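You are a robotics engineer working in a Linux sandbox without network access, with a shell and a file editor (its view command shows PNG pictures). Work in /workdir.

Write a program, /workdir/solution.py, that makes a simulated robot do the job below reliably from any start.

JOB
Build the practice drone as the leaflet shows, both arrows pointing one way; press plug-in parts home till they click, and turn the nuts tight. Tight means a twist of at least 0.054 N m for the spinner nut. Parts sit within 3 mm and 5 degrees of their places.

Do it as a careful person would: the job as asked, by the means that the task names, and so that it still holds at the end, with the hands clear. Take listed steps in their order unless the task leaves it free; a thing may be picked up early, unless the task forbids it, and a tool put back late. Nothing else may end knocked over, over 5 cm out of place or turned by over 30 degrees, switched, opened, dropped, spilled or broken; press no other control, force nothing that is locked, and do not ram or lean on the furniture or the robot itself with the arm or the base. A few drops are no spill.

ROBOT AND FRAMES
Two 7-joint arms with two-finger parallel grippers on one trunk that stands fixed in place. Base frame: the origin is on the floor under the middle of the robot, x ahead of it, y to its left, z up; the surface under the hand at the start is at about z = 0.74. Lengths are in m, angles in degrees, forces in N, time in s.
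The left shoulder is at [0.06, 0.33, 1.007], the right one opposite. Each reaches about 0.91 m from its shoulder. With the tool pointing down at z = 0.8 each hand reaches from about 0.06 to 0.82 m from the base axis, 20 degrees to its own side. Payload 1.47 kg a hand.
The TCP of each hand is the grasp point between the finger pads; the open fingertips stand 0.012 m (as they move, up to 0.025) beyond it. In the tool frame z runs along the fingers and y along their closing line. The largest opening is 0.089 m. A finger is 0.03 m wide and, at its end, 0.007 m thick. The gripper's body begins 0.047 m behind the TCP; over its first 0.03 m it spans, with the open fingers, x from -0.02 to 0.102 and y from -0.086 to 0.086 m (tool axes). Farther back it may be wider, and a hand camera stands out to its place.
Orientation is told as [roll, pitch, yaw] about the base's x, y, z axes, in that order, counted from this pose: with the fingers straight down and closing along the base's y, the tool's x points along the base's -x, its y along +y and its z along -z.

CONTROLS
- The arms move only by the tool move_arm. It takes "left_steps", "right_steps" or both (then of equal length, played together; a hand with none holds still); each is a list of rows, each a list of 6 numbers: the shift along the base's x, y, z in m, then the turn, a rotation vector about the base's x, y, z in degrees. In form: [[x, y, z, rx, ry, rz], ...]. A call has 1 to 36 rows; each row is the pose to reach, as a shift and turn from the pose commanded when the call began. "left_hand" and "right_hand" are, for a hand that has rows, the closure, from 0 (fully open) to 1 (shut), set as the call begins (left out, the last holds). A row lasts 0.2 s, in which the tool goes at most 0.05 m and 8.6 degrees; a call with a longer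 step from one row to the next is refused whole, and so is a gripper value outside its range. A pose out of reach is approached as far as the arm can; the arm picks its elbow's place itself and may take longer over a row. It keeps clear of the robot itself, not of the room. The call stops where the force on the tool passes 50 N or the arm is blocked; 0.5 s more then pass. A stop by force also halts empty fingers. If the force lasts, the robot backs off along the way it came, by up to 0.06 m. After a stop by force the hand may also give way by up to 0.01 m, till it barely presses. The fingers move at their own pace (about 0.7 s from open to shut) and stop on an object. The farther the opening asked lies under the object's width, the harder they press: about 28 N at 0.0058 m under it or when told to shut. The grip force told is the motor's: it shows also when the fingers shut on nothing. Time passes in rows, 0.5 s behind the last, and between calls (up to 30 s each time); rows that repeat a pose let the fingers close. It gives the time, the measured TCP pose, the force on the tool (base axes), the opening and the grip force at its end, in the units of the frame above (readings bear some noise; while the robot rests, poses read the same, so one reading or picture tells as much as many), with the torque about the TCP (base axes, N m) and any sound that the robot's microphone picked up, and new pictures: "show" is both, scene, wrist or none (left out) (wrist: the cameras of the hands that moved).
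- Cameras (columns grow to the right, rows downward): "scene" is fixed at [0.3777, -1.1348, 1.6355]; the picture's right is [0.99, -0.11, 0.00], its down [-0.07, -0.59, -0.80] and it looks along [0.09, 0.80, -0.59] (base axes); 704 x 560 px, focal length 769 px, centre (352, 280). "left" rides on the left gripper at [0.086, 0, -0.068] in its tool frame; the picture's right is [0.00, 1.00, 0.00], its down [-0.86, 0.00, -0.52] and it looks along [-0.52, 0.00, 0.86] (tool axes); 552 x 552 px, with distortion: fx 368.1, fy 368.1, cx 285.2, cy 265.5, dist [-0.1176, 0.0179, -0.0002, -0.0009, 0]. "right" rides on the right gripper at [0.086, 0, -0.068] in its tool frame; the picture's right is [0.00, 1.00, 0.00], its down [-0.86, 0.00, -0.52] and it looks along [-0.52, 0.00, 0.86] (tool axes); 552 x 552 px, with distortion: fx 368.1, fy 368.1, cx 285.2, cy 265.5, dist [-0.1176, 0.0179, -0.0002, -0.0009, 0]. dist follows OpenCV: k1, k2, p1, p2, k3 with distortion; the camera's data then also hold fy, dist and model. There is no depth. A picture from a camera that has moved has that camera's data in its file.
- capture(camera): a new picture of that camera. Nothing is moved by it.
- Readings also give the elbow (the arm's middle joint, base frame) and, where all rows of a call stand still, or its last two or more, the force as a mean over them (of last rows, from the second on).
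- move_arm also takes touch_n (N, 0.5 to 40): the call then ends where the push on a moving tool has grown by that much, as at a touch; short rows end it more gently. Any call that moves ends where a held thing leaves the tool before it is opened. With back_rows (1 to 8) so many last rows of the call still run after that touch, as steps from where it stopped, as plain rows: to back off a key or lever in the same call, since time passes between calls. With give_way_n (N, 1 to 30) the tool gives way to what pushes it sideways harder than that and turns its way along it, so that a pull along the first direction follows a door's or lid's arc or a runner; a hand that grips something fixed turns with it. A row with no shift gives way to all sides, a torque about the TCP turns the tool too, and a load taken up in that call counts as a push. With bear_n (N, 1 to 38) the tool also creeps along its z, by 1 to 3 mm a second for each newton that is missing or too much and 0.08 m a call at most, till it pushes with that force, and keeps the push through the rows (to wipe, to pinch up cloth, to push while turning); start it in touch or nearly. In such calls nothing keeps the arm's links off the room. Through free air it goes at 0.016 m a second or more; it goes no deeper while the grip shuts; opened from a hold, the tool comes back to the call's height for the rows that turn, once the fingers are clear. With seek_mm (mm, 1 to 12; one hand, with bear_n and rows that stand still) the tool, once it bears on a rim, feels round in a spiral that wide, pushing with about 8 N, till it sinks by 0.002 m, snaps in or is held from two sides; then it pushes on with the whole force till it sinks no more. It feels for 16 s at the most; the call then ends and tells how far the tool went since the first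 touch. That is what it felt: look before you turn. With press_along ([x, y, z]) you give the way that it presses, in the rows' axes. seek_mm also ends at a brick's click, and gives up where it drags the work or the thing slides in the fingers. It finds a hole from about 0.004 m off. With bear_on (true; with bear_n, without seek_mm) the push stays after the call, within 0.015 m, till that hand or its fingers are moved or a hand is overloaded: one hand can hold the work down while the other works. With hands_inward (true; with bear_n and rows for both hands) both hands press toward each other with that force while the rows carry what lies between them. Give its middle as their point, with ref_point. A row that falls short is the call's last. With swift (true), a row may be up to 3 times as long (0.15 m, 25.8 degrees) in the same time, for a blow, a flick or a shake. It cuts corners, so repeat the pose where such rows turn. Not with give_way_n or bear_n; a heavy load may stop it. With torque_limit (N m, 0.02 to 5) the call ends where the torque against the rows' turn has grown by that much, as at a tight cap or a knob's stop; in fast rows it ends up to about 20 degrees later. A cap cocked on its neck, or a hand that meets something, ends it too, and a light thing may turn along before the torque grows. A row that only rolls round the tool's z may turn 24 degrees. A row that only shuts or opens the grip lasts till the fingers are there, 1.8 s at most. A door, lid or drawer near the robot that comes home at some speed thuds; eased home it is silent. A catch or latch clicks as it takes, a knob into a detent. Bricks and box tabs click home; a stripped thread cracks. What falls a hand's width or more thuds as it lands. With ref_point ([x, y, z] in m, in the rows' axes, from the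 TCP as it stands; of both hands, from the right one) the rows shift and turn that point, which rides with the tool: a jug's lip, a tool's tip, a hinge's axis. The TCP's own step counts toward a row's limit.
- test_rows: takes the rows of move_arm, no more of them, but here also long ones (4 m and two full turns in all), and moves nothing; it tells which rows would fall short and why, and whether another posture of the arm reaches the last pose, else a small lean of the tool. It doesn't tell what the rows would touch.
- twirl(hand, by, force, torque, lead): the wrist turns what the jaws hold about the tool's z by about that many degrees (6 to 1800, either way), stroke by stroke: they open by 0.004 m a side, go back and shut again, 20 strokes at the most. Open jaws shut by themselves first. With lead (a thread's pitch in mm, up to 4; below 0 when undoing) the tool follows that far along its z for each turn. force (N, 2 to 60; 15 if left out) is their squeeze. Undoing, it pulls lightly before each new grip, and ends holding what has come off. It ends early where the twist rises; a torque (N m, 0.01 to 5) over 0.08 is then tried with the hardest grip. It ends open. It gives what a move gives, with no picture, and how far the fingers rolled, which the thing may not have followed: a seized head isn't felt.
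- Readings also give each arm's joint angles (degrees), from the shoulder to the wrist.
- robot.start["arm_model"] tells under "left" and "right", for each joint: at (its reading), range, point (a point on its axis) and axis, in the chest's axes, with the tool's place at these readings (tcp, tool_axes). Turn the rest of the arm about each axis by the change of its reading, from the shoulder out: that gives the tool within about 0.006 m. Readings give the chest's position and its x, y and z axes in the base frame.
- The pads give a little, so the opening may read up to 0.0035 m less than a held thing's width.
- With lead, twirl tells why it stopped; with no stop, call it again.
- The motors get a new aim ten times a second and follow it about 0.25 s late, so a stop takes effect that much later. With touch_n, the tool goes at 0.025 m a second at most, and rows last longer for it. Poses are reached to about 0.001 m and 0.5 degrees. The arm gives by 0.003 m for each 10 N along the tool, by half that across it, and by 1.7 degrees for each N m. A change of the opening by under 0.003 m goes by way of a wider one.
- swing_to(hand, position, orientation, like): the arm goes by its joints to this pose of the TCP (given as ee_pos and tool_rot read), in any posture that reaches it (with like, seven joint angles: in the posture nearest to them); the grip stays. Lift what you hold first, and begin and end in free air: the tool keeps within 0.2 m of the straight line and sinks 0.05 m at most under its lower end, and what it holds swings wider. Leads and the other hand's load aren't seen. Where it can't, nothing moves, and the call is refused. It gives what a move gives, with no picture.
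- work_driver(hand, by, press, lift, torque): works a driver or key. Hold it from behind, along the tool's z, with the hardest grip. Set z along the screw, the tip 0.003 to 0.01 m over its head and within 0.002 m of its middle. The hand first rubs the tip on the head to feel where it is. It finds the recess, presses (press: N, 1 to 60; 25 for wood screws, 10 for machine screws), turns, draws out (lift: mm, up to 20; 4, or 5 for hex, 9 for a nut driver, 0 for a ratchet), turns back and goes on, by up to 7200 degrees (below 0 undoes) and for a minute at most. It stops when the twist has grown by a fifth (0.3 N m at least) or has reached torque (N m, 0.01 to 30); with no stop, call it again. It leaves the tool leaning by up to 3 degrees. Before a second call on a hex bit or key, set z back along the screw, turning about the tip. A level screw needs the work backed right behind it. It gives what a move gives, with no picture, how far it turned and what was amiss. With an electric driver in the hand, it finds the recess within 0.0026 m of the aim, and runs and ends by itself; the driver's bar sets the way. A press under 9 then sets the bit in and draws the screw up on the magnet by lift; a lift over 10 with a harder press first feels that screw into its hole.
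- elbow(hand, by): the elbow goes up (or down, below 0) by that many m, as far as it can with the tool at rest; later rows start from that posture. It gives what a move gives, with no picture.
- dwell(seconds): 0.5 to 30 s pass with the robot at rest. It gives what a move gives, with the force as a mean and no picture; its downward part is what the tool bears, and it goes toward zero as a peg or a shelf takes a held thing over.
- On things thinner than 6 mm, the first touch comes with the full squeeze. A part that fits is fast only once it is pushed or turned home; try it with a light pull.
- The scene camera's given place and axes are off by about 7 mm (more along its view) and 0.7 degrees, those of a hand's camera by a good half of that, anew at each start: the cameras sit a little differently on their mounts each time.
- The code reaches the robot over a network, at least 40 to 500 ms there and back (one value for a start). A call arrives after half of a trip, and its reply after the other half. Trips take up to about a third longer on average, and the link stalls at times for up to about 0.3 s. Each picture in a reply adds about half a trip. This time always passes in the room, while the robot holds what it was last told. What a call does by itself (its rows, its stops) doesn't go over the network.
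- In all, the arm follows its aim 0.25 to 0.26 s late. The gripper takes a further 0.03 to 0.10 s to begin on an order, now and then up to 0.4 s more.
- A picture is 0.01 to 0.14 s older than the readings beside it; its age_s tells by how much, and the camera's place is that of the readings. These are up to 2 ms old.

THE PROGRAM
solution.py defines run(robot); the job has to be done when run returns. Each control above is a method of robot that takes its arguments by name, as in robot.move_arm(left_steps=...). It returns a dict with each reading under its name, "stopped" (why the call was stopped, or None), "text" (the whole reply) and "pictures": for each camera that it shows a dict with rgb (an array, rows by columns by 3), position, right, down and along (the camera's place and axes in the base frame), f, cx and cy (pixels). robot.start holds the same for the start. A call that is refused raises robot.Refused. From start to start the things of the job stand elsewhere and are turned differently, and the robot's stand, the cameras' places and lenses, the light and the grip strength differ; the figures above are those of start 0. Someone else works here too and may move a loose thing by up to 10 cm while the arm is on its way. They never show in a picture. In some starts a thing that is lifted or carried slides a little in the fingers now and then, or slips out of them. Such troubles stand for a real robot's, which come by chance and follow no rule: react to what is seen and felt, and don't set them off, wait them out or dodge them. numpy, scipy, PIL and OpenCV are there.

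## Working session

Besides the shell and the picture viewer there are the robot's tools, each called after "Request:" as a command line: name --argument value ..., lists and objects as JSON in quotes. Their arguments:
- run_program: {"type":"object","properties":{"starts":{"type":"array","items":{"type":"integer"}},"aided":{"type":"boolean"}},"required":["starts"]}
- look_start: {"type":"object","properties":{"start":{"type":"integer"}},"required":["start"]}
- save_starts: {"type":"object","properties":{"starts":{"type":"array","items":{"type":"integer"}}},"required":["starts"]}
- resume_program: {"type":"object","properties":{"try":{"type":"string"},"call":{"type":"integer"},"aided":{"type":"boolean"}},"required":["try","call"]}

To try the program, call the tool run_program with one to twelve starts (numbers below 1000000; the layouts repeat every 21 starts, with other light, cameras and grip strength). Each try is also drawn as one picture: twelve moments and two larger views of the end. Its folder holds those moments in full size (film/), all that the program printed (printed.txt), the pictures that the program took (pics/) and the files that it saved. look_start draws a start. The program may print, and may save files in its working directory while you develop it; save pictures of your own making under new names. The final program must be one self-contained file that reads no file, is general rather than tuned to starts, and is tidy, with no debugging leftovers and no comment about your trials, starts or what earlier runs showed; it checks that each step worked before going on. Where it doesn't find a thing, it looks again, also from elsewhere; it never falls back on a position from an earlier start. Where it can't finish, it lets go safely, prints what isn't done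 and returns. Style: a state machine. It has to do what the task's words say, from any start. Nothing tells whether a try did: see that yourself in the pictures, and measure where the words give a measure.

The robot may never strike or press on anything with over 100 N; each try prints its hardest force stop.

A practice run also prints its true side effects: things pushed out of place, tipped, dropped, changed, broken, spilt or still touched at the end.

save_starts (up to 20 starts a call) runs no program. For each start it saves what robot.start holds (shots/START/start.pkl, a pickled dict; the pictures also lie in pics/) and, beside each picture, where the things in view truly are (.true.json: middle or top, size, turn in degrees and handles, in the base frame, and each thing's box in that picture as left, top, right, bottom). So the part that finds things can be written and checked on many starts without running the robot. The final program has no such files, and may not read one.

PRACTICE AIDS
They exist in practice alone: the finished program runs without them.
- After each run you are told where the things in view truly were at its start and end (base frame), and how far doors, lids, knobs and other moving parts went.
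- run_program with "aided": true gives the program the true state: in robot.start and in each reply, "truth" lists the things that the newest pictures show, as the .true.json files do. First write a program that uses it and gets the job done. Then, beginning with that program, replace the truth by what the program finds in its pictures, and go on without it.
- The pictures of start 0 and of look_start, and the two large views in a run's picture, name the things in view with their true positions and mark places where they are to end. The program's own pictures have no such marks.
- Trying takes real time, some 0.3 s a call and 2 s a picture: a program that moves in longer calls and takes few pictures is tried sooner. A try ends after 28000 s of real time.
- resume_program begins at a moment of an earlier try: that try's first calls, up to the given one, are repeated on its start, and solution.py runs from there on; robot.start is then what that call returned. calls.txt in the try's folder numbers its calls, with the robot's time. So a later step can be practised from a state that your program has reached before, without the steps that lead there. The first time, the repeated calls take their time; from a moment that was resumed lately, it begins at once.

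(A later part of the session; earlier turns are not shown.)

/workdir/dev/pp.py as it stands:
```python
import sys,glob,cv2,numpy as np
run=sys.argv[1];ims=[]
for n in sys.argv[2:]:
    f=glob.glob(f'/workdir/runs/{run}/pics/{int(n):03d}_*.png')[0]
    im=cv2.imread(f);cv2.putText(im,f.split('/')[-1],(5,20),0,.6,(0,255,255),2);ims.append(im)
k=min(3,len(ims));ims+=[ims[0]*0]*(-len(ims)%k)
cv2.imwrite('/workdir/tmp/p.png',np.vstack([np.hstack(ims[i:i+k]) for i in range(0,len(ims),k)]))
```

View /workdir/tmp/p.png

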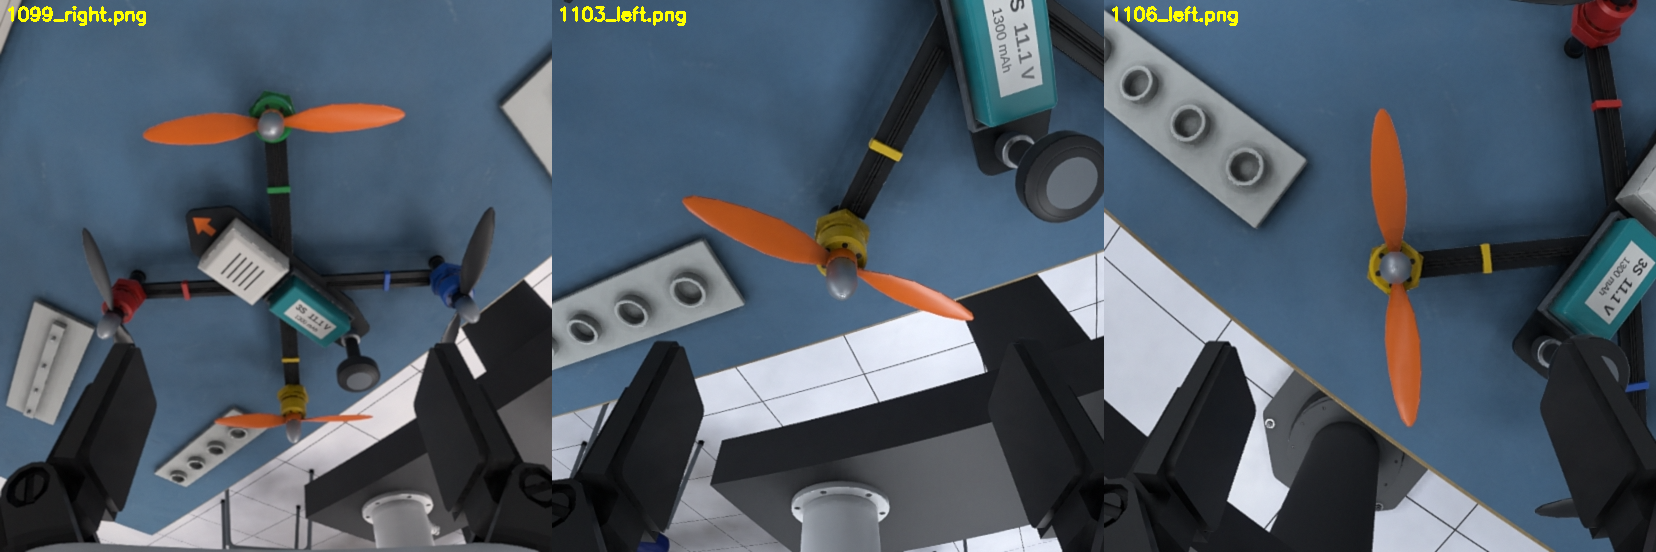

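View /workdir/runs/044_start113/film.png

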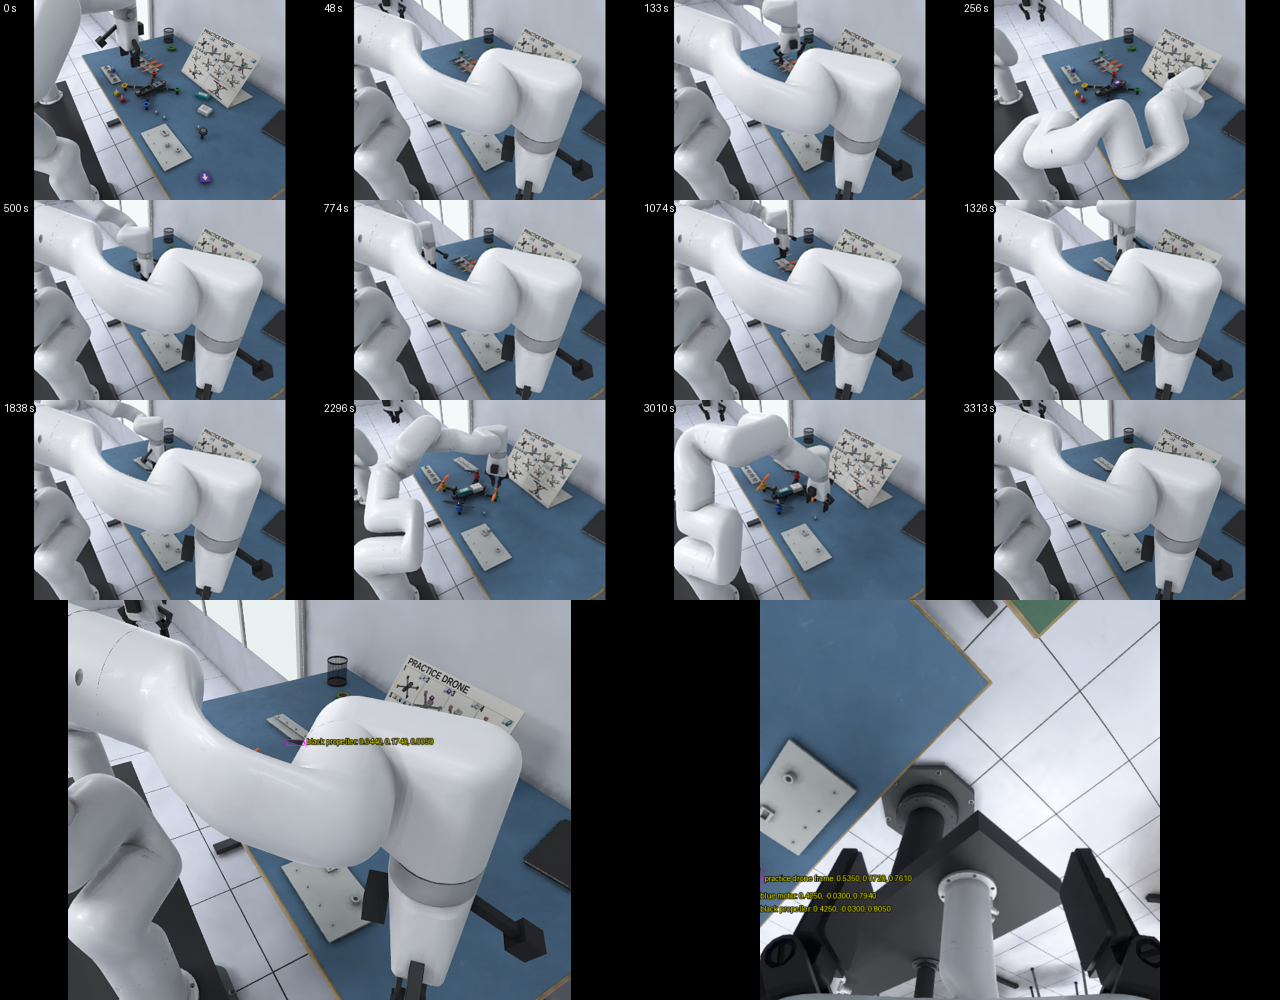

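Request:
run_program --starts '[121,122,123,124,125,126,127,128]'

```text
start 121: the program ran to its end; ended at 2192 s after 708 calls; force stops 1, the hardest at 50 N; side effects: none; picture: runs/045_start121/film.png
truly, at the start (base frame, m): practice drone frame middle [0.559, 0.085, 0.761], turned 68.0 degrees; black propeller middle [0.668, 0.487, 0.761], turned -23.0 degrees; orange propeller middle [0.625, 0.388, 0.761], turned -23.0 degrees; black propeller middle [0.647, 0.438, 0.761], turned -23.0 degrees; orange propeller middle [0.604, 0.339, 0.761], turned -23.0 degrees; red motor middle [0.482, 0.355, 0.763], turned 14.0 degrees; green motor middle [0.342, 0.171, 0.763], turned 53.0 degrees; blue motor middle [0.37, 0.373, 0.763], turned 141.0 degrees; yellow motor middle [0.496, 0.42, 0.763], turned -141.0 degrees; spinner nut middle [0.367, 0.051, 0.751], turned -142.0 degrees; spinner nut middle [0.601, -0.106, 0.751], turned -21.0 degrees; spinner nut middle [0.461, -0.137, 0.751], turned -179.0 degrees; spinner nut middle [0.65, -0.147, 0.751], turned 68.0 degrees; flight controller middle [0.585, -0.167, 0.749], turned 159.0 degrees; white canopy middle [0.502, -0.477, 0.753], turned -69.0 degrees; flight battery middle [0.672, -0.339, 0.752], turned -179.0 degrees
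truly, at the end (base frame, m): practice drone frame middle [0.561, 0.082, 0.761], turned 68.0 degrees; black propeller middle [0.699, 0.141, 0.805], turned -63.0 degrees; orange propeller middle [0.502, 0.219, 0.805], turned 21.0 degrees; black propeller middle [0.423, 0.023, 0.805], turned -64.0 degrees; orange propeller middle [0.619, -0.056, 0.805], turned 27.0 degrees; red motor middle [0.423, 0.023, 0.794], turned -50.0 degrees; green motor middle [0.502, 0.22, 0.794], turned 69.0 degrees; blue motor middle [0.699, 0.141, 0.794], turned 130.0 degrees; yellow motor middle [0.62, -0.056, 0.794], turned -171.0 degrees; spinner nut middle [0.502, 0.22, 0.821], turned -86.0 degrees; spinner nut middle [0.62, -0.056, 0.821], turned -37.0 degrees; spinner nut middle [0.699, 0.141, 0.821], turned -153.0 degrees; spinner nut middle [0.423, 0.023, 0.821], turned 91.0 degrees; white canopy middle [0.517, 0.099, 0.783], turned -112.0 degrees; flight battery middle [0.589, 0.071, 0.782], turned -112.0 degrees; antenna mast middle [0.641, 0.05, 0.802], turned -9.0 degrees
Fitted: flight controller
Trying again: the canopy has moved
Trying again: the canopy has moved
Fitted: canopy
Fitted: battery
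Fitted: red motor on the red arm
Fitted: green motor on the green arm
Fitted: blue motor on the blue arm
Fitted: yellow motor on the yellow arm
Fitted: antenna mast
Fitted: black propeller on the red arm
Fitted: black propeller on the blue arm
Fitted: orange propeller on the green arm
Fitted: orange propeller on the yellow arm
Fitted: spinner nut on the red arm
Fitted: spinner nut on the green arm
Fitted: spinner nut on the blue arm
Trying again: stopped in row 6 (right hand): the held thing left the tool; the commanded pose is now the measured one
Fitted: spinner nut on the yellow arm
The drone is built.

start 122: the program ran to its end; ended at 3319 s after 1359 calls; force stops 0; side effects: tq frame on the floor; tq motor red on the floor; tq prop on the floor; tq nut on the floor; tq prop on the floor; tq prop on the floor; picture: runs/045_start122/film.png
truly, at the start (base frame, m): practice drone frame middle [0.647, -0.017, 0.761], turned 176.0 degrees; black propeller middle [0.616, 0.344, 0.761], turned 12.0 degrees; orange propeller middle [0.639, 0.239, 0.761], turned 12.0 degrees; black propeller middle [0.628, 0.291, 0.761], turned 12.0 degrees; orange propeller middle [0.65, 0.186, 0.761], turned 12.0 degrees; red motor middle [0.431, 0.428, 0.763], turned 61.0 degrees; green motor middle [0.613, 0.437, 0.763], turned 36.0 degrees; blue motor middle [0.472, 0.272, 0.772], turned -145.0 degrees; yellow motor middle [0.478, -0.007, 0.763], turned 154.0 degrees; spinner nut middle [0.557, -0.342, 0.759], turned -59.0 degrees; spinner nut middle [0.479, -0.13, 0.751], turned 18.0 degrees; spinner nut middle [0.456, -0.17, 0.751], turned -59.0 degrees; spinner nut middle [0.509, -0.569, 0.751], turned 141.0 degrees; flight controller middle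 [0.603, -0.387, 0.749], turned 138.0 degrees; white canopy middle [0.748, -0.487, 0.753], turned 94.0 degrees; flight battery middle [0.741, -0.374, 0.752], turned 146.0 degrees
truly, at the end (base frame, m): practice drone frame middle [0.022, -0.498, 0.021], turned 16.0 degrees; black propeller middle [0.466, -0.379, 0.753], turned -26.0 degrees; orange propeller middle [0.211, -0.66, 0.004], turned 45.0 degrees; black propeller middle [0.345, -0.756, 0.013], turned 49.0 degrees; orange propeller middle [0.379, -0.519, 0.005], turned 72.0 degrees; red motor middle [0.335, -0.747, 0.014], turned 49.0 degrees; green motor middle [0.094, -0.366, 0.054], turned -164.0 degrees; blue motor middle [0.153, -0.57, 0.054], turned 79.0 degrees; yellow motor middle [-0.051, -0.629, 0.054], turned 16.0 degrees; spinner nut middle [0.557, -0.342, 0.759], turned -59.0 degrees; spinner nut middle [0.358, -0.767, 0.014], turned -131.0 degrees; spinner nut middle [0.664, -0.306, 0.751], turned -77.0 degrees; spinner nut middle [0.509, -0.569, 0.751], turned 141.0 degrees; white canopy middle [0.009, -0.452, 0.043], turned -164.0 degrees; flight battery middle [0.031, -0.526, 0.044], turned 16.0 degrees; antenna mast middle [0.045, -0.58, 0.062], turned -125.0 degrees
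Fitted: flight controller
Fitted: canopy
Trying again: the battery has moved
Trying again: the battery has moved
Fitted: battery
Fitted: red motor on the red arm
Trying again: stopped in row 9 (right hand): the held thing left the tool; the commanded pose is now the measured one
Fitted: green motor on the green arm
Trying again: the spinner nut is not where it was
Fitted: blue motor on the blue arm
Fitted: yellow motor on the yellow arm
Fitted: antenna mast
Fitted: black propeller on the red arm
Fitted: black propeller on the blue arm
Trying again: stopped in row 12 (left hand): the held thing left the tool; the commanded pose is now the measured one
Trying again: there is no way to move the orange propeller
Fitted: orange propeller on the green arm
Fitted: orange propeller on the yellow arm
Trying again: the nut has left its shaft
Trying again: the frame is not where it was
Trying again: the frame is not where it was
Trying again: the frame is not where it was
Trying again: the frame is not where it was
Trying again: the frame is not where it was
Trying again: the frame is not where it was
Trying again: the frame is not where it was
Trying again: the frame is not where it was
Trying again: the frame is not where it was
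Trying again: the frame is not where it was
Trying again: the frame is not where it was
Stopped: the frame is not where it was. Not done: spinner nut on the red arm, spinner nut on the green arm, spinner nut on the blue arm, spinner nut on the yellow arm.

start 123: the program ran to its end; ended at 2168 s after 710 calls; force stops 0; side effects: none; picture: runs/045_start123/film.png
truly, at the start (base frame, m): practice drone frame middle [0.629, 0.135, 0.761], turned 89.0 degrees; black propeller middle [0.698, 0.468, 0.761], turned 22.0 degrees; orange propeller middle [0.738, 0.368, 0.761], turned 22.0 degrees; black propeller middle [0.718, 0.418, 0.761], turned 22.0 degrees; orange propeller middle [0.759, 0.318, 0.761], turned 22.0 degrees; red motor middle [0.503, 0.465, 0.763], turned -147.0 degrees; green motor middle [0.421, 0.549, 0.763], turned 38.0 degrees; blue motor middle [0.45, 0.163, 0.763], turned 152.0 degrees; yellow motor middle [0.508, 0.307, 0.763], turned 41.0 degrees; spinner nut middle [0.624, -0.342, 0.751], turned -30.0 degrees; spinner nut middle [0.436, -0.287, 0.759], turned -88.0 degrees; spinner nut middle [0.54, -0.116, 0.751], turned 148.0 degrees; spinner nut middle [0.509, -0.036, 0.751], turned 135.0 degrees; flight controller middle [0.523, -0.409, 0.749], turned -146.0 degrees; white canopy middle [0.694, -0.319, 0.753], turned 59.0 degrees; flight battery middle [0.406, -0.458, 0.752], turned 152.0 degrees
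truly, at the end (base frame, m): practice drone frame middle [0.539, 0.062, 0.761], turned 69.0 degrees; black propeller middle [0.676, 0.124, 0.805], turned -62.0 degrees; orange propeller middle [0.478, 0.198, 0.805], turned 30.0 degrees; black propeller middle [0.403, 0.0, 0.805], turned -67.0 degrees; orange propeller middle [0.602, -0.075, 0.805], turned 28.0 degrees; red motor middle [0.403, 0.0, 0.794], turned 131.0 degrees; green motor middle [0.477, 0.198, 0.794], turned 12.0 degrees; blue motor middle [0.676, 0.124, 0.794], turned 131.0 degrees; yellow motor middle [0.601, -0.075, 0.794], turned 11.0 degrees; spinner nut middle [0.601, -0.075, 0.821], turned -5.0 degrees; spinner nut middle [0.676, 0.124, 0.821], turned -63.0 degrees; spinner nut middle [0.477, 0.198, 0.821], turned -168.0 degrees; spinner nut middle [0.403, 0.0, 0.821], turned 146.0 degrees; white canopy middle [0.495, 0.078, 0.783], turned 70.0 degrees; flight battery middle [0.567, 0.051, 0.782], turned 70.0 degrees; antenna mast middle [0.62, 0.032, 0.802], turned -171.0 degrees
Fitted: flight controller
Fitted: canopy
Fitted: battery
Fitted: red motor on the red arm
Fitted: green motor on the green arm
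Fitted: blue motor on the blue arm
Fitted: yellow motor on the yellow arm
Fitted: antenna mast
Fitted: black propeller on the red arm
Fitted: black propeller on the blue arm
Fitted: orange propeller on the green arm
Fitted: orange propeller on the yellow arm
Fitted: spinner nut on the red arm
Fitted: spinner nut on the green arm
Fitted: spinner nut on the blue arm
Fitted: spinner nut on the yellow arm
The drone is built.

start 124: the program ran to its end; ended at 2395 s after 820 calls; force stops 0; side effects: none; picture: runs/045_start124/film.png
truly, at the start (base frame, m): practice drone frame middle [0.534, -0.073, 0.761], turned -43.0 degrees; black propeller middle [0.582, 0.328, 0.761], turned -9.0 degrees; orange propeller middle [0.566, 0.222, 0.761], turned -9.0 degrees; black propeller middle [0.574, 0.275, 0.761], turned -9.0 degrees; orange propeller middle [0.557, 0.168, 0.761], turned -9.0 degrees; red motor middle [0.466, 0.483, 0.763], turned -120.0 degrees; green motor middle [0.643, 0.466, 0.763], turned 117.0 degrees; blue motor middle [0.377, 0.139, 0.763], turned -159.0 degrees; yellow motor middle [0.761, 0.103, 0.763], turned -3.0 degrees; spinner nut middle [0.461, -0.54, 0.751], turned -161.0 degrees; spinner nut middle [0.35, -0.345, 0.751], turned 92.0 degrees; spinner nut middle [0.506, -0.384, 0.759], turned -60.0 degrees; spinner nut middle [0.437, -0.388, 0.759], turned -162.0 degrees; flight controller middle [0.433, -0.338, 0.757], turned 32.0 degrees; white canopy middle [0.537, -0.587, 0.753], turned -110.0 degrees; flight battery middle [0.696, -0.333, 0.752], turned 159.0 degrees
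truly, at the end (base frame, m): practice drone frame middle [0.531, -0.074, 0.761], turned -44.0 degrees; black propeller middle [0.528, 0.076, 0.805], turned -3.0 degrees; orange propeller middle [0.681, -0.072, 0.805], turned -49.0 degrees; black propeller middle [0.534, -0.224, 0.805], turned -23.0 degrees; orange propeller middle [0.381, -0.077, 0.805], turned -93.0 degrees; red motor middle [0.529, 0.076, 0.794], turned -164.0 degrees; blue motor middle [0.533, -0.224, 0.794], turned 137.0 degrees; yellow motor middle [0.381, -0.077, 0.794], turned -45.0 degrees; spinner nut middle [0.529, 0.076, 0.821], turned 138.0 degrees; spinner nut middle [0.381, -0.077, 0.821], turned -21.0 degrees; white canopy middle [0.564, -0.04, 0.783], turned -44.0 degrees; flight battery middle [0.51, -0.096, 0.782], turned 137.0 degrees; antenna mast middle [0.471, -0.136, 0.802], turned -155.0 degrees; small parts holder middle [0.45, -0.381, 0.75], turned -89.0 degrees; motor holder middle [0.425, 0.285, 0.748], turned -90.0 degrees
Fitted: flight controller
Fitted: canopy
Fitted: battery
Fitted: red motor on the red arm
Fitted: green motor on the green arm
Fitted: blue motor on the blue arm
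Fitted: yellow motor on the yellow arm
Fitted: antenna mast
Fitted: black propeller on the red arm
Fitted: black propeller on the blue arm
Fitted: orange propeller on the green arm
Fitted: orange propeller on the yellow arm
Fitted: spinner nut on the red arm
Trying again: stopped in row 15 (right hand): the held thing left the tool; the commanded pose is now the measured one
Trying again: the spinner nut is not where it was
Trying again: the fingers met something
Fitted: spinner nut on the green arm
Fitted: spinner nut on the blue arm
Trying again: stopped in row 10 (right hand): the held thing left the tool; the commanded pose is now the measured one
Fitted: spinner nut on the yellow arm
The drone is built.

start 125: the program ran to its end; ended at 2113 s after 639 calls; force stops 0; side effects: none; picture: runs/045_start125/film.png
truly, at the start (base frame, m): practice drone frame middle [0.653, 0.105, 0.761], turned -175.0 degrees; black propeller middle [0.779, 0.453, 0.761], turned -25.0 degrees; orange propeller middle [0.733, 0.355, 0.761], turned -25.0 degrees; black propeller middle [0.756, 0.404, 0.761], turned -25.0 degrees; orange propeller middle [0.711, 0.306, 0.761], turned -25.0 degrees; red motor middle [0.566, 0.607, 0.763], turned 124.0 degrees; green motor middle [0.399, 0.523, 0.763], turned 177.0 degrees; blue motor middle [0.458, 0.245, 0.763], turned -63.0 degrees; yellow motor middle [0.562, 0.338, 0.763], turned -3.0 degrees; spinner nut middle [0.454, 0.002, 0.751], turned 171.0 degrees; spinner nut middle [0.478, 0.093, 0.751], turned -17.0 degrees; spinner nut middle [0.656, -0.054, 0.751], turned 43.0 degrees; spinner nut middle [0.491, -0.042, 0.751], turned 35.0 degrees; flight controller middle [0.711, -0.064, 0.749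], turned 171.0 degrees; white canopy middle [0.8, -0.238, 0.753], turned -125.0 degrees; flight battery middle [0.662, -0.152, 0.752], turned 79.0 degrees
truly, at the end (base frame, m): practice drone frame middle [0.576, 0.132, 0.761], turned 166.0 degrees; black propeller middle [0.5, 0.261, 0.805], turned -12.0 degrees; orange propeller middle [0.705, 0.209, 0.805], turned -53.0 degrees; black propeller middle [0.653, 0.004, 0.805], turned 30.0 degrees; orange propeller middle [0.447, 0.056, 0.805], turned -32.0 degrees; red motor middle [0.652, 0.004, 0.794], turned 48.0 degrees; green motor middle [0.447, 0.056, 0.794], turned 107.0 degrees; blue motor middle [0.499, 0.261, 0.794], turned -73.0 degrees; yellow motor middle [0.705, 0.209, 0.794], turned -13.0 degrees; spinner nut middle [0.652, 0.004, 0.821], turned 161.0 degrees; spinner nut middle [0.499, 0.261, 0.821], turned -14.0 degrees; spinner nut middle [0.447, 0.056, 0.821], turned 47.0 degrees; spinner nut middle [0.705, 0.209, 0.821], turned 60.0 degrees; white canopy middle [0.564, 0.087, 0.783], turned -14.0 degrees; flight battery middle [0.583, 0.161, 0.783], turned -15.0 degrees; antenna mast middle [0.597, 0.216, 0.802], turned 26.0 degrees
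Fitted: flight controller
Fitted: canopy
Fitted: battery
Fitted: red motor on the red arm
Fitted: green motor on the green arm
Fitted: blue motor on the blue arm
Fitted: yellow motor on the yellow arm
Fitted: antenna mast
Fitted: black propeller on the red arm
Fitted: black propeller on the blue arm
Fitted: orange propeller on the green arm
Fitted: orange propeller on the yellow arm
Fitted: spinner nut on the red arm
Fitted: spinner nut on the green arm
Fitted: spinner nut on the blue arm
Fitted: spinner nut on the yellow arm
The drone is built.

start 126: the program ran to its end; ended at 2378 s after 700 calls; force stops 0; side effects: none; picture: runs/045_start126/film.png
truly, at the start (base frame, m): practice drone frame middle [0.551, 0.032, 0.761], turned 179.0 degrees; black propeller middle [0.612, 0.5, 0.761], turned 15.0 degrees; orange propeller middle [0.639, 0.395, 0.761], turned 15.0 degrees; black propeller middle [0.626, 0.447, 0.761], turned 15.0 degrees; orange propeller middle [0.653, 0.343, 0.761], turned 15.0 degrees; red motor middle [0.35, 0.47, 0.763], turned -163.0 degrees; green motor middle [0.46, 0.542, 0.763], turned -59.0 degrees; blue motor middle [0.602, 0.26, 0.763], turned -10.0 degrees; yellow motor middle [0.4, 0.606, 0.763], turned -96.0 degrees; spinner nut middle [0.392, -0.101, 0.751], turned 153.0 degrees; spinner nut middle [0.401, 0.048, 0.751], turned -93.0 degrees; spinner nut middle [0.365, -0.371, 0.751], turned -77.0 degrees; spinner nut middle [0.475, -0.284, 0.759], turned 132.0 degrees; flight controller middle [0.409, -0.439, 0.749], turned -69.0 degrees; white canopy middle [0.736, -0.419, 0.753], turned -136.0 degrees; flight battery middle [0.604, -0.191, 0.752], turned 95.0 degrees
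truly, at the end (base frame, m): practice drone frame middle [0.549, 0.034, 0.761], turned 179.0 degrees; black propeller middle [0.444, 0.142, 0.805], turned 42.0 degrees; orange propeller middle [0.656, 0.138, 0.805], turned -41.0 degrees; black propeller middle [0.653, -0.073, 0.805], turned 11.0 degrees; orange propeller middle [0.441, -0.07, 0.806], turned -48.0 degrees; red motor middle [0.653, -0.074, 0.794], turned -121.0 degrees; green motor middle [0.441, -0.07, 0.795], turned 178.0 degrees; blue motor middle [0.444, 0.142, 0.794], turned 0.0 degrees; yellow motor middle [0.656, 0.138, 0.794], turned -178.0 degrees; spinner nut middle [0.656, 0.138, 0.821], turned 154.0 degrees; spinner nut middle [0.444, 0.142, 0.821], turned -107.0 degrees; spinner nut middle [0.653, -0.074, 0.821], turned -54.0 degrees; spinner nut middle [0.441, -0.07, 0.822], turned 160.0 degrees; white canopy middle [0.548, -0.013, 0.783], turned -1.0 degrees; flight battery middle [0.549, 0.064, 0.782], turned 180.0 degrees; antenna mast middle [0.55, 0.12, 0.802], turned -80.0 degrees
Fitted: flight controller
Fitted: canopy
Fitted: battery
Trying again: the red motor has slipped out
Fitted: red motor on the red arm
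Trying again: stopped in row 14 (left hand): the held thing left the tool; the commanded pose is now the measured one
Fitted: green motor on the green arm
Fitted: blue motor on the blue arm
Fitted: yellow motor on the yellow arm
Fitted: antenna mast
Fitted: black propeller on the red arm
Fitted: black propeller on the blue arm
Fitted: orange propeller on the green arm
Fitted: orange propeller on the yellow arm
Fitted: spinner nut on the red arm
Fitted: spinner nut on the green arm
Fitted: spinner nut on the blue arm
Fitted: spinner nut on the yellow arm
The drone is built.

start 127: the program ran to its end; ended at 1810 s after 572 calls; force stops 0; side effects: none; picture: runs/045_start127/film.png
truly, at the start (base frame, m): practice drone frame middle [0.615, 0.173, 0.761], turned -128.0 degrees; black propeller middle [0.575, 0.578, 0.761], turned 18.0 degrees; orange propeller middle [0.609, 0.476, 0.761], turned 18.0 degrees; black propeller middle [0.592, 0.527, 0.761], turned 18.0 degrees; orange propeller middle [0.626, 0.425, 0.761], turned 18.0 degrees; red motor middle [0.533, 0.65, 0.763], turned 71.0 degrees; green motor middle [0.366, 0.51, 0.763], turned -134.0 degrees; blue motor middle [0.406, 0.294, 0.763], turned -143.0 degrees; yellow motor middle [0.474, 0.381, 0.763], turned -74.0 degrees; spinner nut middle [0.672, -0.144, 0.751], turned -83.0 degrees; spinner nut middle [0.37, -0.203, 0.759], turned 108.0 degrees; spinner nut middle [0.718, -0.364, 0.751], turned 74.0 degrees; spinner nut middle [0.575, -0.317, 0.751], turned -26.0 degrees; flight controller middle [0.397, 0.02, 0.749], turned -35.0 degrees; white canopy middle [0.622, -0.252, 0.753], turned 11.0 degrees; flight battery middle [0.593, -0.107, 0.752], turned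 -151.0 degrees
truly, at the end (base frame, m): practice drone frame middle [0.512, 0.05, 0.761], turned -129.0 degrees; black propeller middle [0.661, 0.066, 0.805], turned -90.0 degrees; orange propeller middle [0.495, 0.198, 0.805], turned 7.0 degrees; black propeller middle [0.363, 0.033, 0.805], turned -88.0 degrees; orange propeller middle [0.528, -0.099, 0.805], turned 7.0 degrees; red motor middle [0.661, 0.066, 0.794], turned -8.0 degrees; green motor middle [0.528, -0.099, 0.794], turned 172.0 degrees; blue motor middle [0.363, 0.033, 0.794], turned 174.0 degrees; yellow motor middle [0.495, 0.199, 0.794], turned -68.0 degrees; spinner nut middle [0.495, 0.199, 0.821], turned -51.0 degrees; spinner nut middle [0.661, 0.066, 0.821], turned 160.0 degrees; spinner nut middle [0.528, -0.099, 0.821], turned 96.0 degrees; spinner nut middle [0.363, 0.033, 0.821], turned 32.0 degrees; white canopy middle [0.548, 0.02, 0.783], turned 51.0 degrees; flight battery middle [0.488, 0.068, 0.783], turned -130.0 degrees; antenna mast middle [0.445, 0.103, 0.802], turned -121.0 degrees
Fitted: flight controller
Fitted: canopy
Fitted: battery
Fitted: red motor on the red arm
Fitted: green motor on the green arm
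Fitted: blue motor on the blue arm
Fitted: yellow motor on the yellow arm
Fitted: antenna mast
Fitted: black propeller on the red arm
Fitted: black propeller on the blue arm
Fitted: orange propeller on the green arm
Fitted: orange propeller on the yellow arm
Fitted: spinner nut on the red arm
Fitted: spinner nut on the green arm
Fitted: spinner nut on the blue arm
Fitted: spinner nut on the yellow arm
The drone is built.

start 128: the program ran to its end; ended at 3020 s after 1134 calls; force stops 0; side effects: none; picture: runs/045_start128/film.png
truly, at the start (base frame, m): practice drone frame middle [0.714, 0.104, 0.761], turned -84.0 degrees; black propeller middle [0.809, 0.543, 0.761], turned -24.0 degrees; orange propeller middle [0.765, 0.445, 0.761], turned -24.0 degrees; black propeller middle [0.787, 0.494, 0.761], turned -24.0 degrees; orange propeller middle [0.742, 0.395, 0.761], turned -24.0 degrees; red motor middle [0.77, 0.287, 0.763], turned 67.0 degrees; green motor middle [0.49, 0.211, 0.763], turned -175.0 degrees; blue motor middle [0.487, 0.278, 0.763], turned 38.0 degrees; yellow motor middle [0.608, 0.574, 0.763], turned -42.0 degrees; spinner nut middle [0.632, -0.089, 0.751], turned -153.0 degrees; spinner nut middle [0.737, -0.221, 0.751], turned -67.0 degrees; spinner nut middle [0.562, -0.072, 0.751], turned 129.0 degrees; spinner nut middle [0.742, -0.117, 0.751], turned -121.0 degrees; flight controller middle [0.497, 0.036, 0.749], turned -61.0 degrees; white canopy middle [0.526, -0.409, 0.753], turned -6.0 degrees; flight battery middle [0.691, -0.401, 0.752], turned 113.0 degrees
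truly, at the end (base frame, m): practice drone frame middle [0.573, 0.059, 0.761], turned -93.0 degrees; black propeller middle [0.684, 0.158, 0.805], turned -63.0 degrees; orange propeller middle [0.473, 0.171, 0.805], turned 37.0 degrees; black propeller middle [0.46, -0.041, 0.805], turned -43.0 degrees; orange propeller middle [0.672, -0.053, 0.805], turned -3.0 degrees; red motor middle [0.685, 0.158, 0.794], turned 26.0 degrees; green motor middle [0.672, -0.053, 0.794], turned 149.0 degrees; blue motor middle [0.46, -0.041, 0.794], turned 27.0 degrees; yellow motor middle [0.473, 0.171, 0.794], turned -94.0 degrees; spinner nut middle [0.46, -0.041, 0.821], turned -95.0 degrees; spinner nut middle [0.685, 0.158, 0.821], turned -70.0 degrees; spinner nut middle [0.672, -0.053, 0.821], turned 146.0 degrees; spinner nut middle [0.627, -0.118, 0.748], turned -130.0 degrees; white canopy middle [0.619, 0.056, 0.783], turned 87.0 degrees; flight battery middle [0.543, 0.061, 0.782], turned 87.0 degrees; antenna mast middle [0.487, 0.064, 0.802], turned -104.0 degrees
Fitted: flight controller
Fitted: canopy
Fitted: battery
Fitted: red motor on the red arm
Trying again: the spinner nut has moved
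Fitted: green motor on the green arm
Fitted: blue motor on the blue arm
Fitted: yellow motor on the yellow arm
Fitted: antenna mast
Fitted: black propeller on the red arm
Fitted: black propeller on the blue arm
Fitted: orange propeller on the green arm
Fitted: orange propeller on the yellow arm
Trying again: stopped in row 9 (left hand): the held thing left the tool; the commanded pose is now the measured one
Trying again: stopped in row 12 (left hand): the held thing left the tool; the commanded pose is now the measured one
Trying again: there is no way to move the spinner nut
Trying again: there is no way to move the spinner nut
Fitted: spinner nut on the red arm
Trying again: there is no way to move the spinner nut
Trying again: there is no way to move the spinner nut
Fitted: spinner nut on the green arm
Fitted: spinner nut on the blue arm
Trying again: there is no way to move the spinner nut
Trying again: there is no way to move the spinner nut
Trying again: there is no way to move the spinner nut
Trying again: there is no way to move the spinner nut
Trying again: there is no way to move the spinner nut
Trying again: there is no way to move the spinner nut
Trying again: there is no way to move the spinner nut
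Trying again: there is no way to move the spinner nut
Trying again: there is no way to move the spinner nut
Trying again: there is no way to move the spinner nut
Trying again: there is no way to move the spinner nut
Trying again: there is no way to move the spinner nut
Stopped: there is no way to move the spinner nut. Not done: spinner nut on the yellow arm.
```

```bash
cd /workdir && grep -n "twirl" runs/045_start122/calls.txt | head -5; n=$(grep twirl runs/045_start122/calls.txt | head -1 | cut -d' ' -f1); sed -n "$((n-6)),$((n+14))p" runs/045_start122/calls.txt | tr '\n' ';'; echo; ls runs/045_start122/pics | grep png | sed 's/.png//' | awk -F_ -v n=$n '$1+0>n+20 && $1+0<n+110' | sort -n | tr '\n' ' '; echo; python - <<'EOF'
import glob,cv2,numpy as np
ims=[]
for r,k in ('124',6),('128',3):
    fs=sorted(glob.glob(f'/workdir/runs/045_start{r}/pics/*.png'),key=lambda f:int(f.split('/')[-1].split('_')[0]))[-k:]
    for f in fs:
        im=cv2.imread(f);cv2.putText(im,r+' '+f.split('/')[-1],(5,20),0,.6,(0,255,255),2);ims.append(im)
cv2.imwrite('/workdir/tmp/q.png',np.vstack([np.hstack(ims[i:i+3]) for i in (0,3,6)]))
EOF
```

```text
703:703 1881.6 s twirl
706:706 1922.6 s twirl
697 1861.2 s move_arm;698 1866.1 s move_arm;699 1868.4 s move_arm;700 1869.5 s move_arm;701 1872.0 s move_arm;702 1875.5 s move_arm;703 1881.6 s twirl;704 1883.3 s move_arm;705 1884.4 s move_arm;706 1922.6 s twirl;707 1923.7 s move_arm;708 1925.7 s move_arm;709 1928.6 s move_arm;710 1932.0 s move_arm;711 1934.1 s swing_to;712 1939.0 s move_arm;713 1942.3 s move_arm;714 1943.5 s move_arm;715 1944.5 s move_arm;716 1949.2 s move_arm;717 1950.4 s move_arm;
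726_right 730_right 732_right 736_right 744_right 748_right 753_right 757_right 759_right 763_right 779_right 782_right 786_left 788_left 790_left 792_left 794_left 796_left 798_left 800_left 802_left 806_right 808_right 810_right 812_right 
```

View /workdir/tmp/q.png

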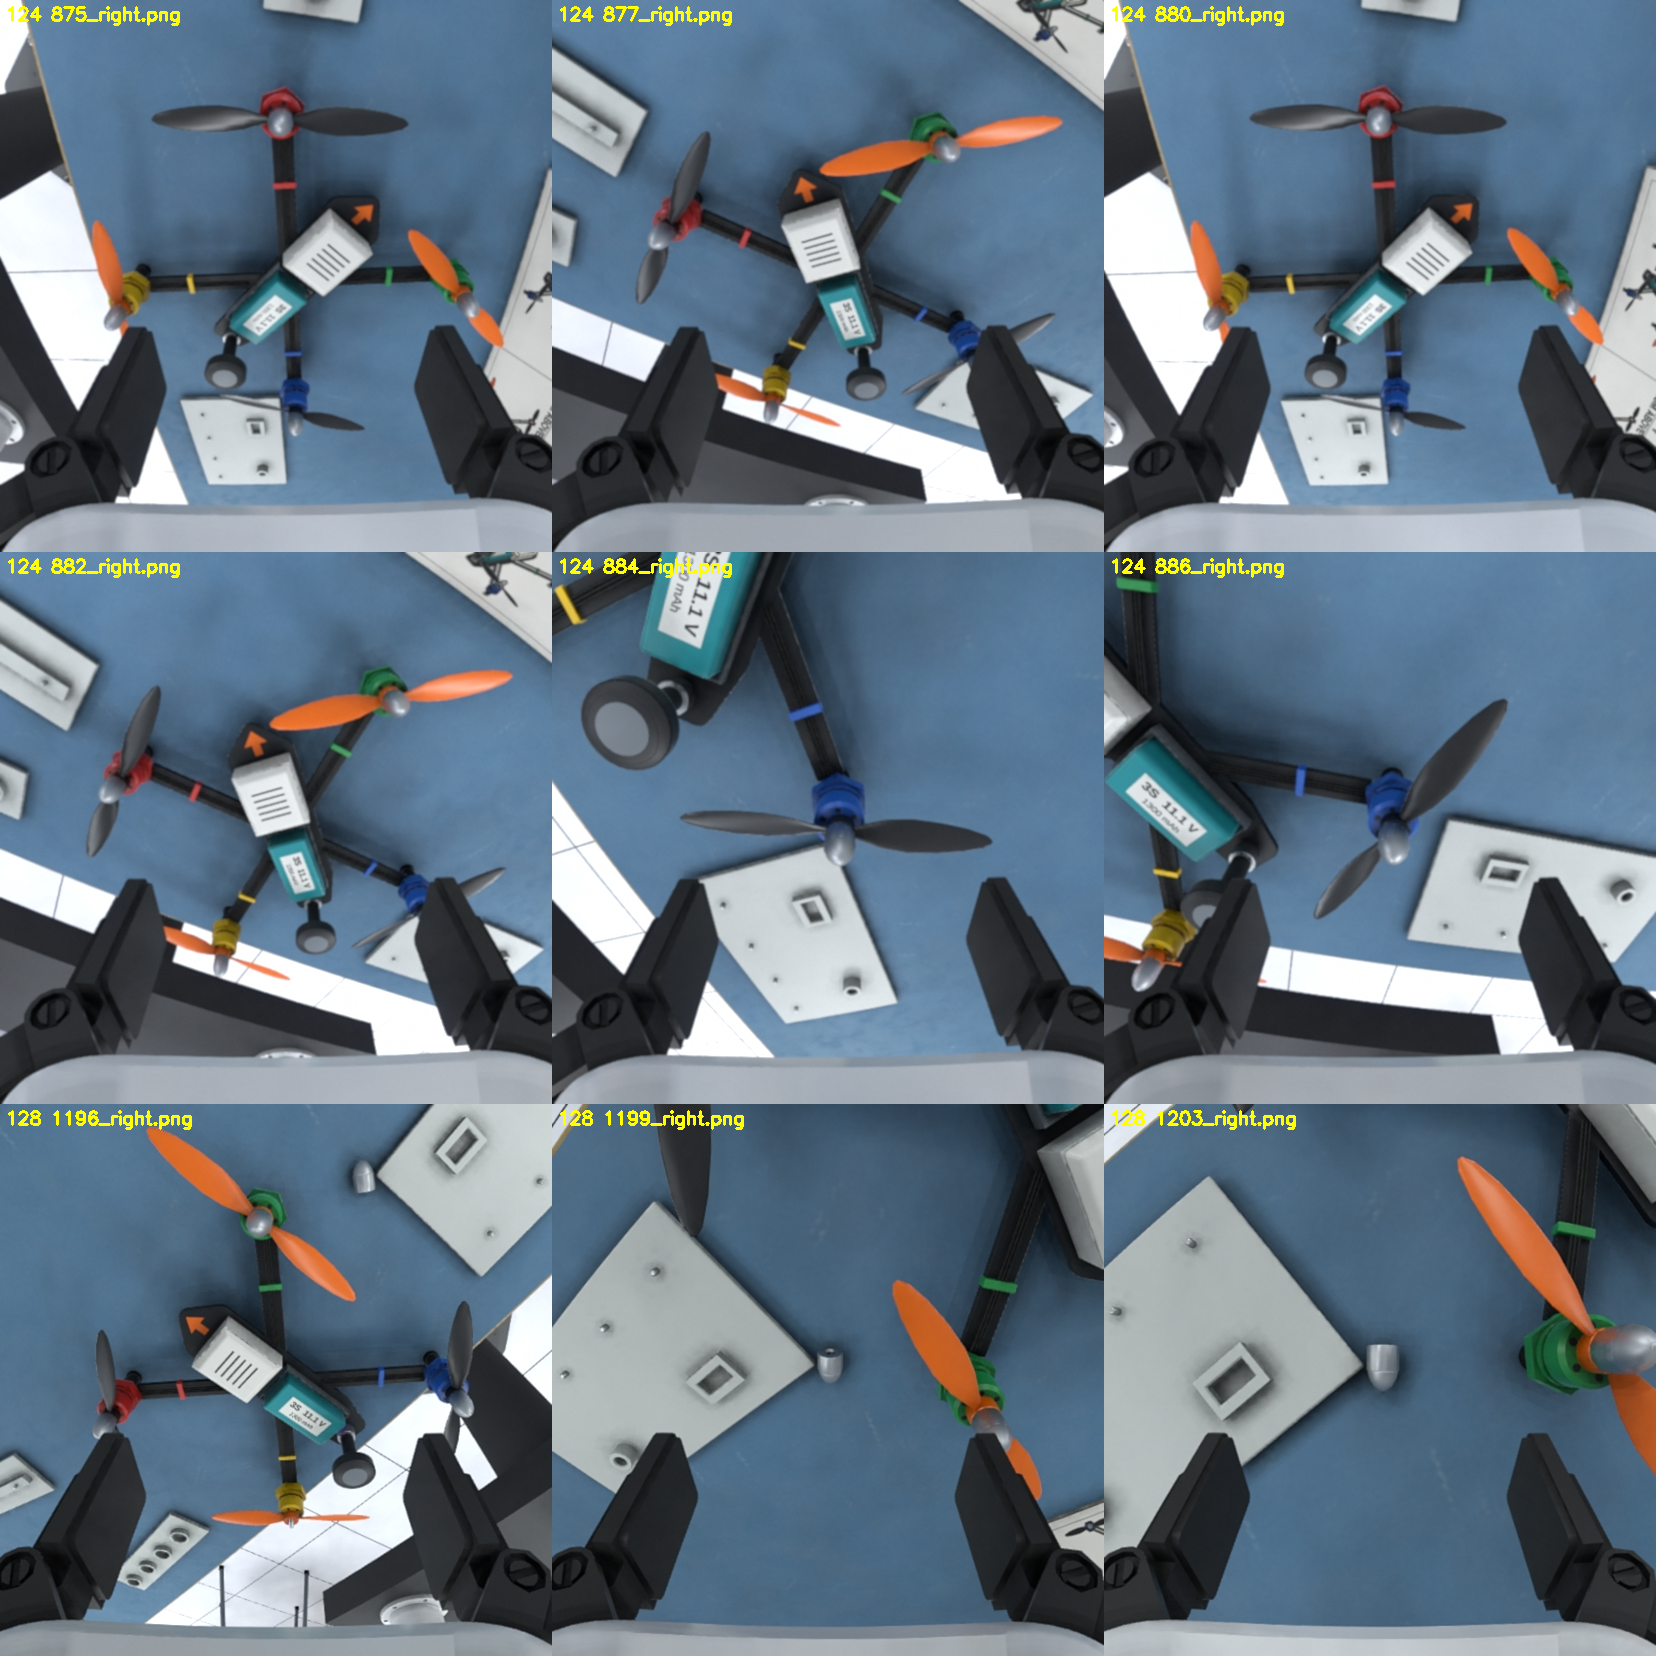

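```bash
cd /workdir && python dev/pp.py 045_start122 757 759 763 779 782 806
```

```text
(no output)
```

View /workdir/tmp/p.png

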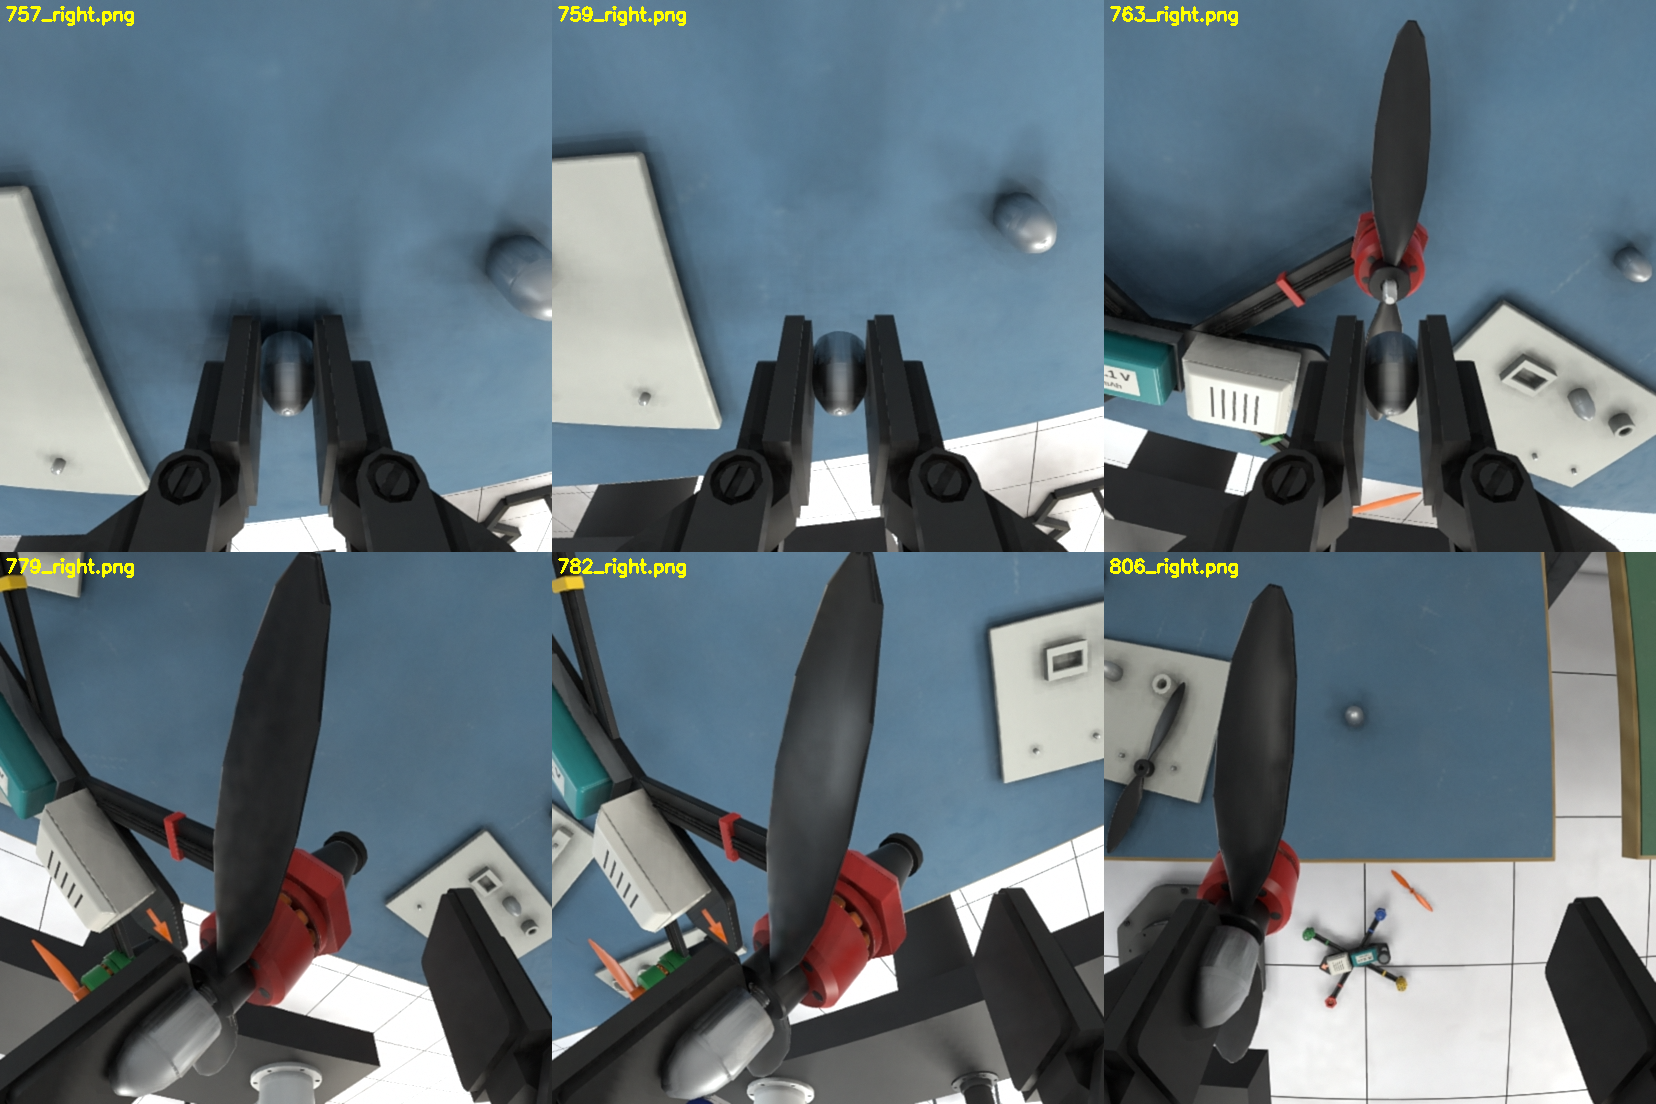

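View /workdir/runs/045_start122/film.png

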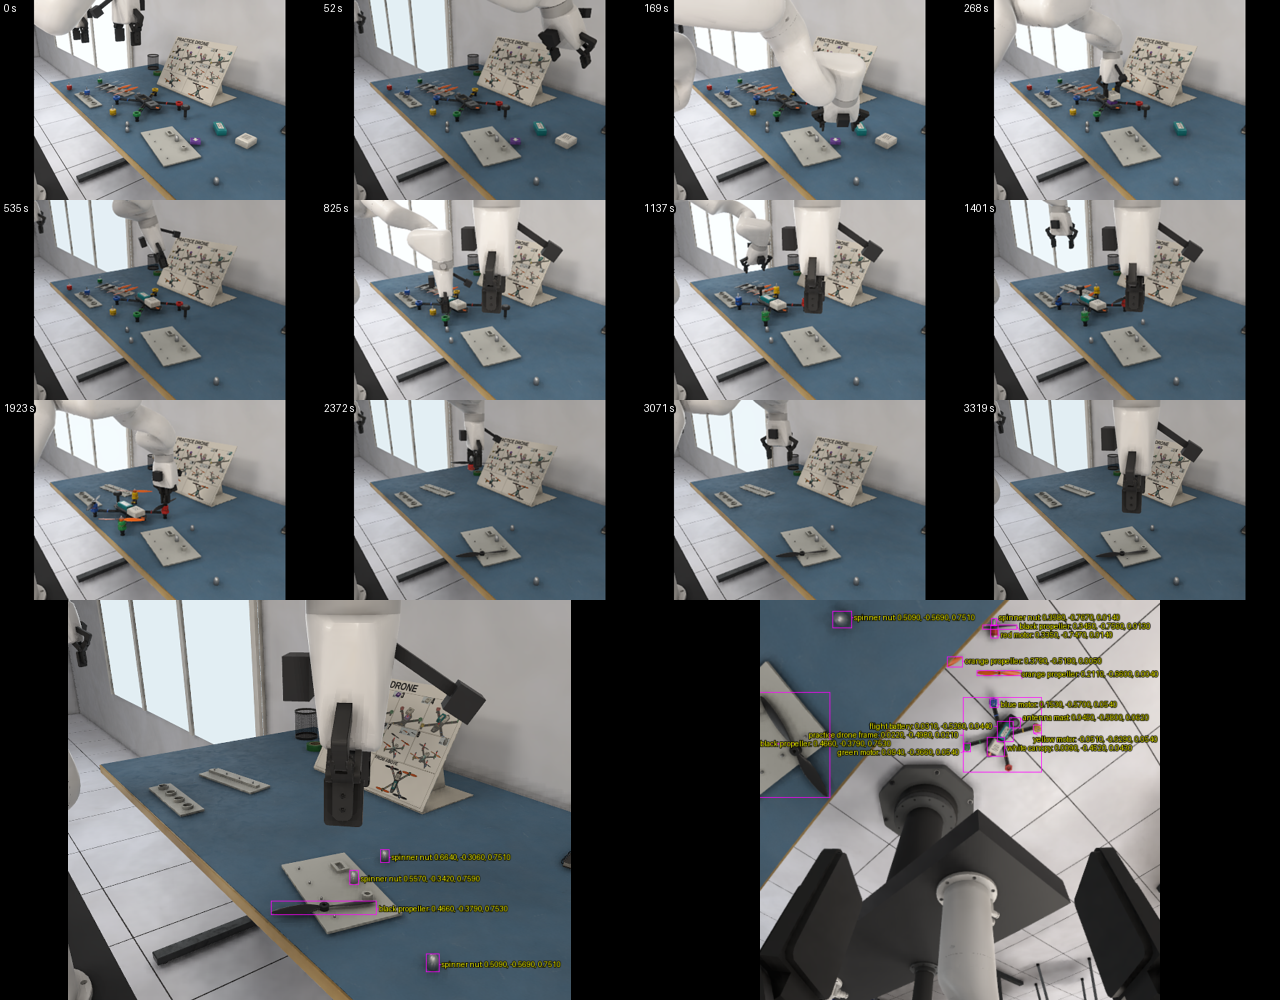

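```bash
cd /workdir && cmp solution.py runs/045_start128/solution.py && cmp solution.py runs/044_start112/solution.py && echo "same file as in the last 16 tries"
```

```text
same file as in the last 16 tries
```

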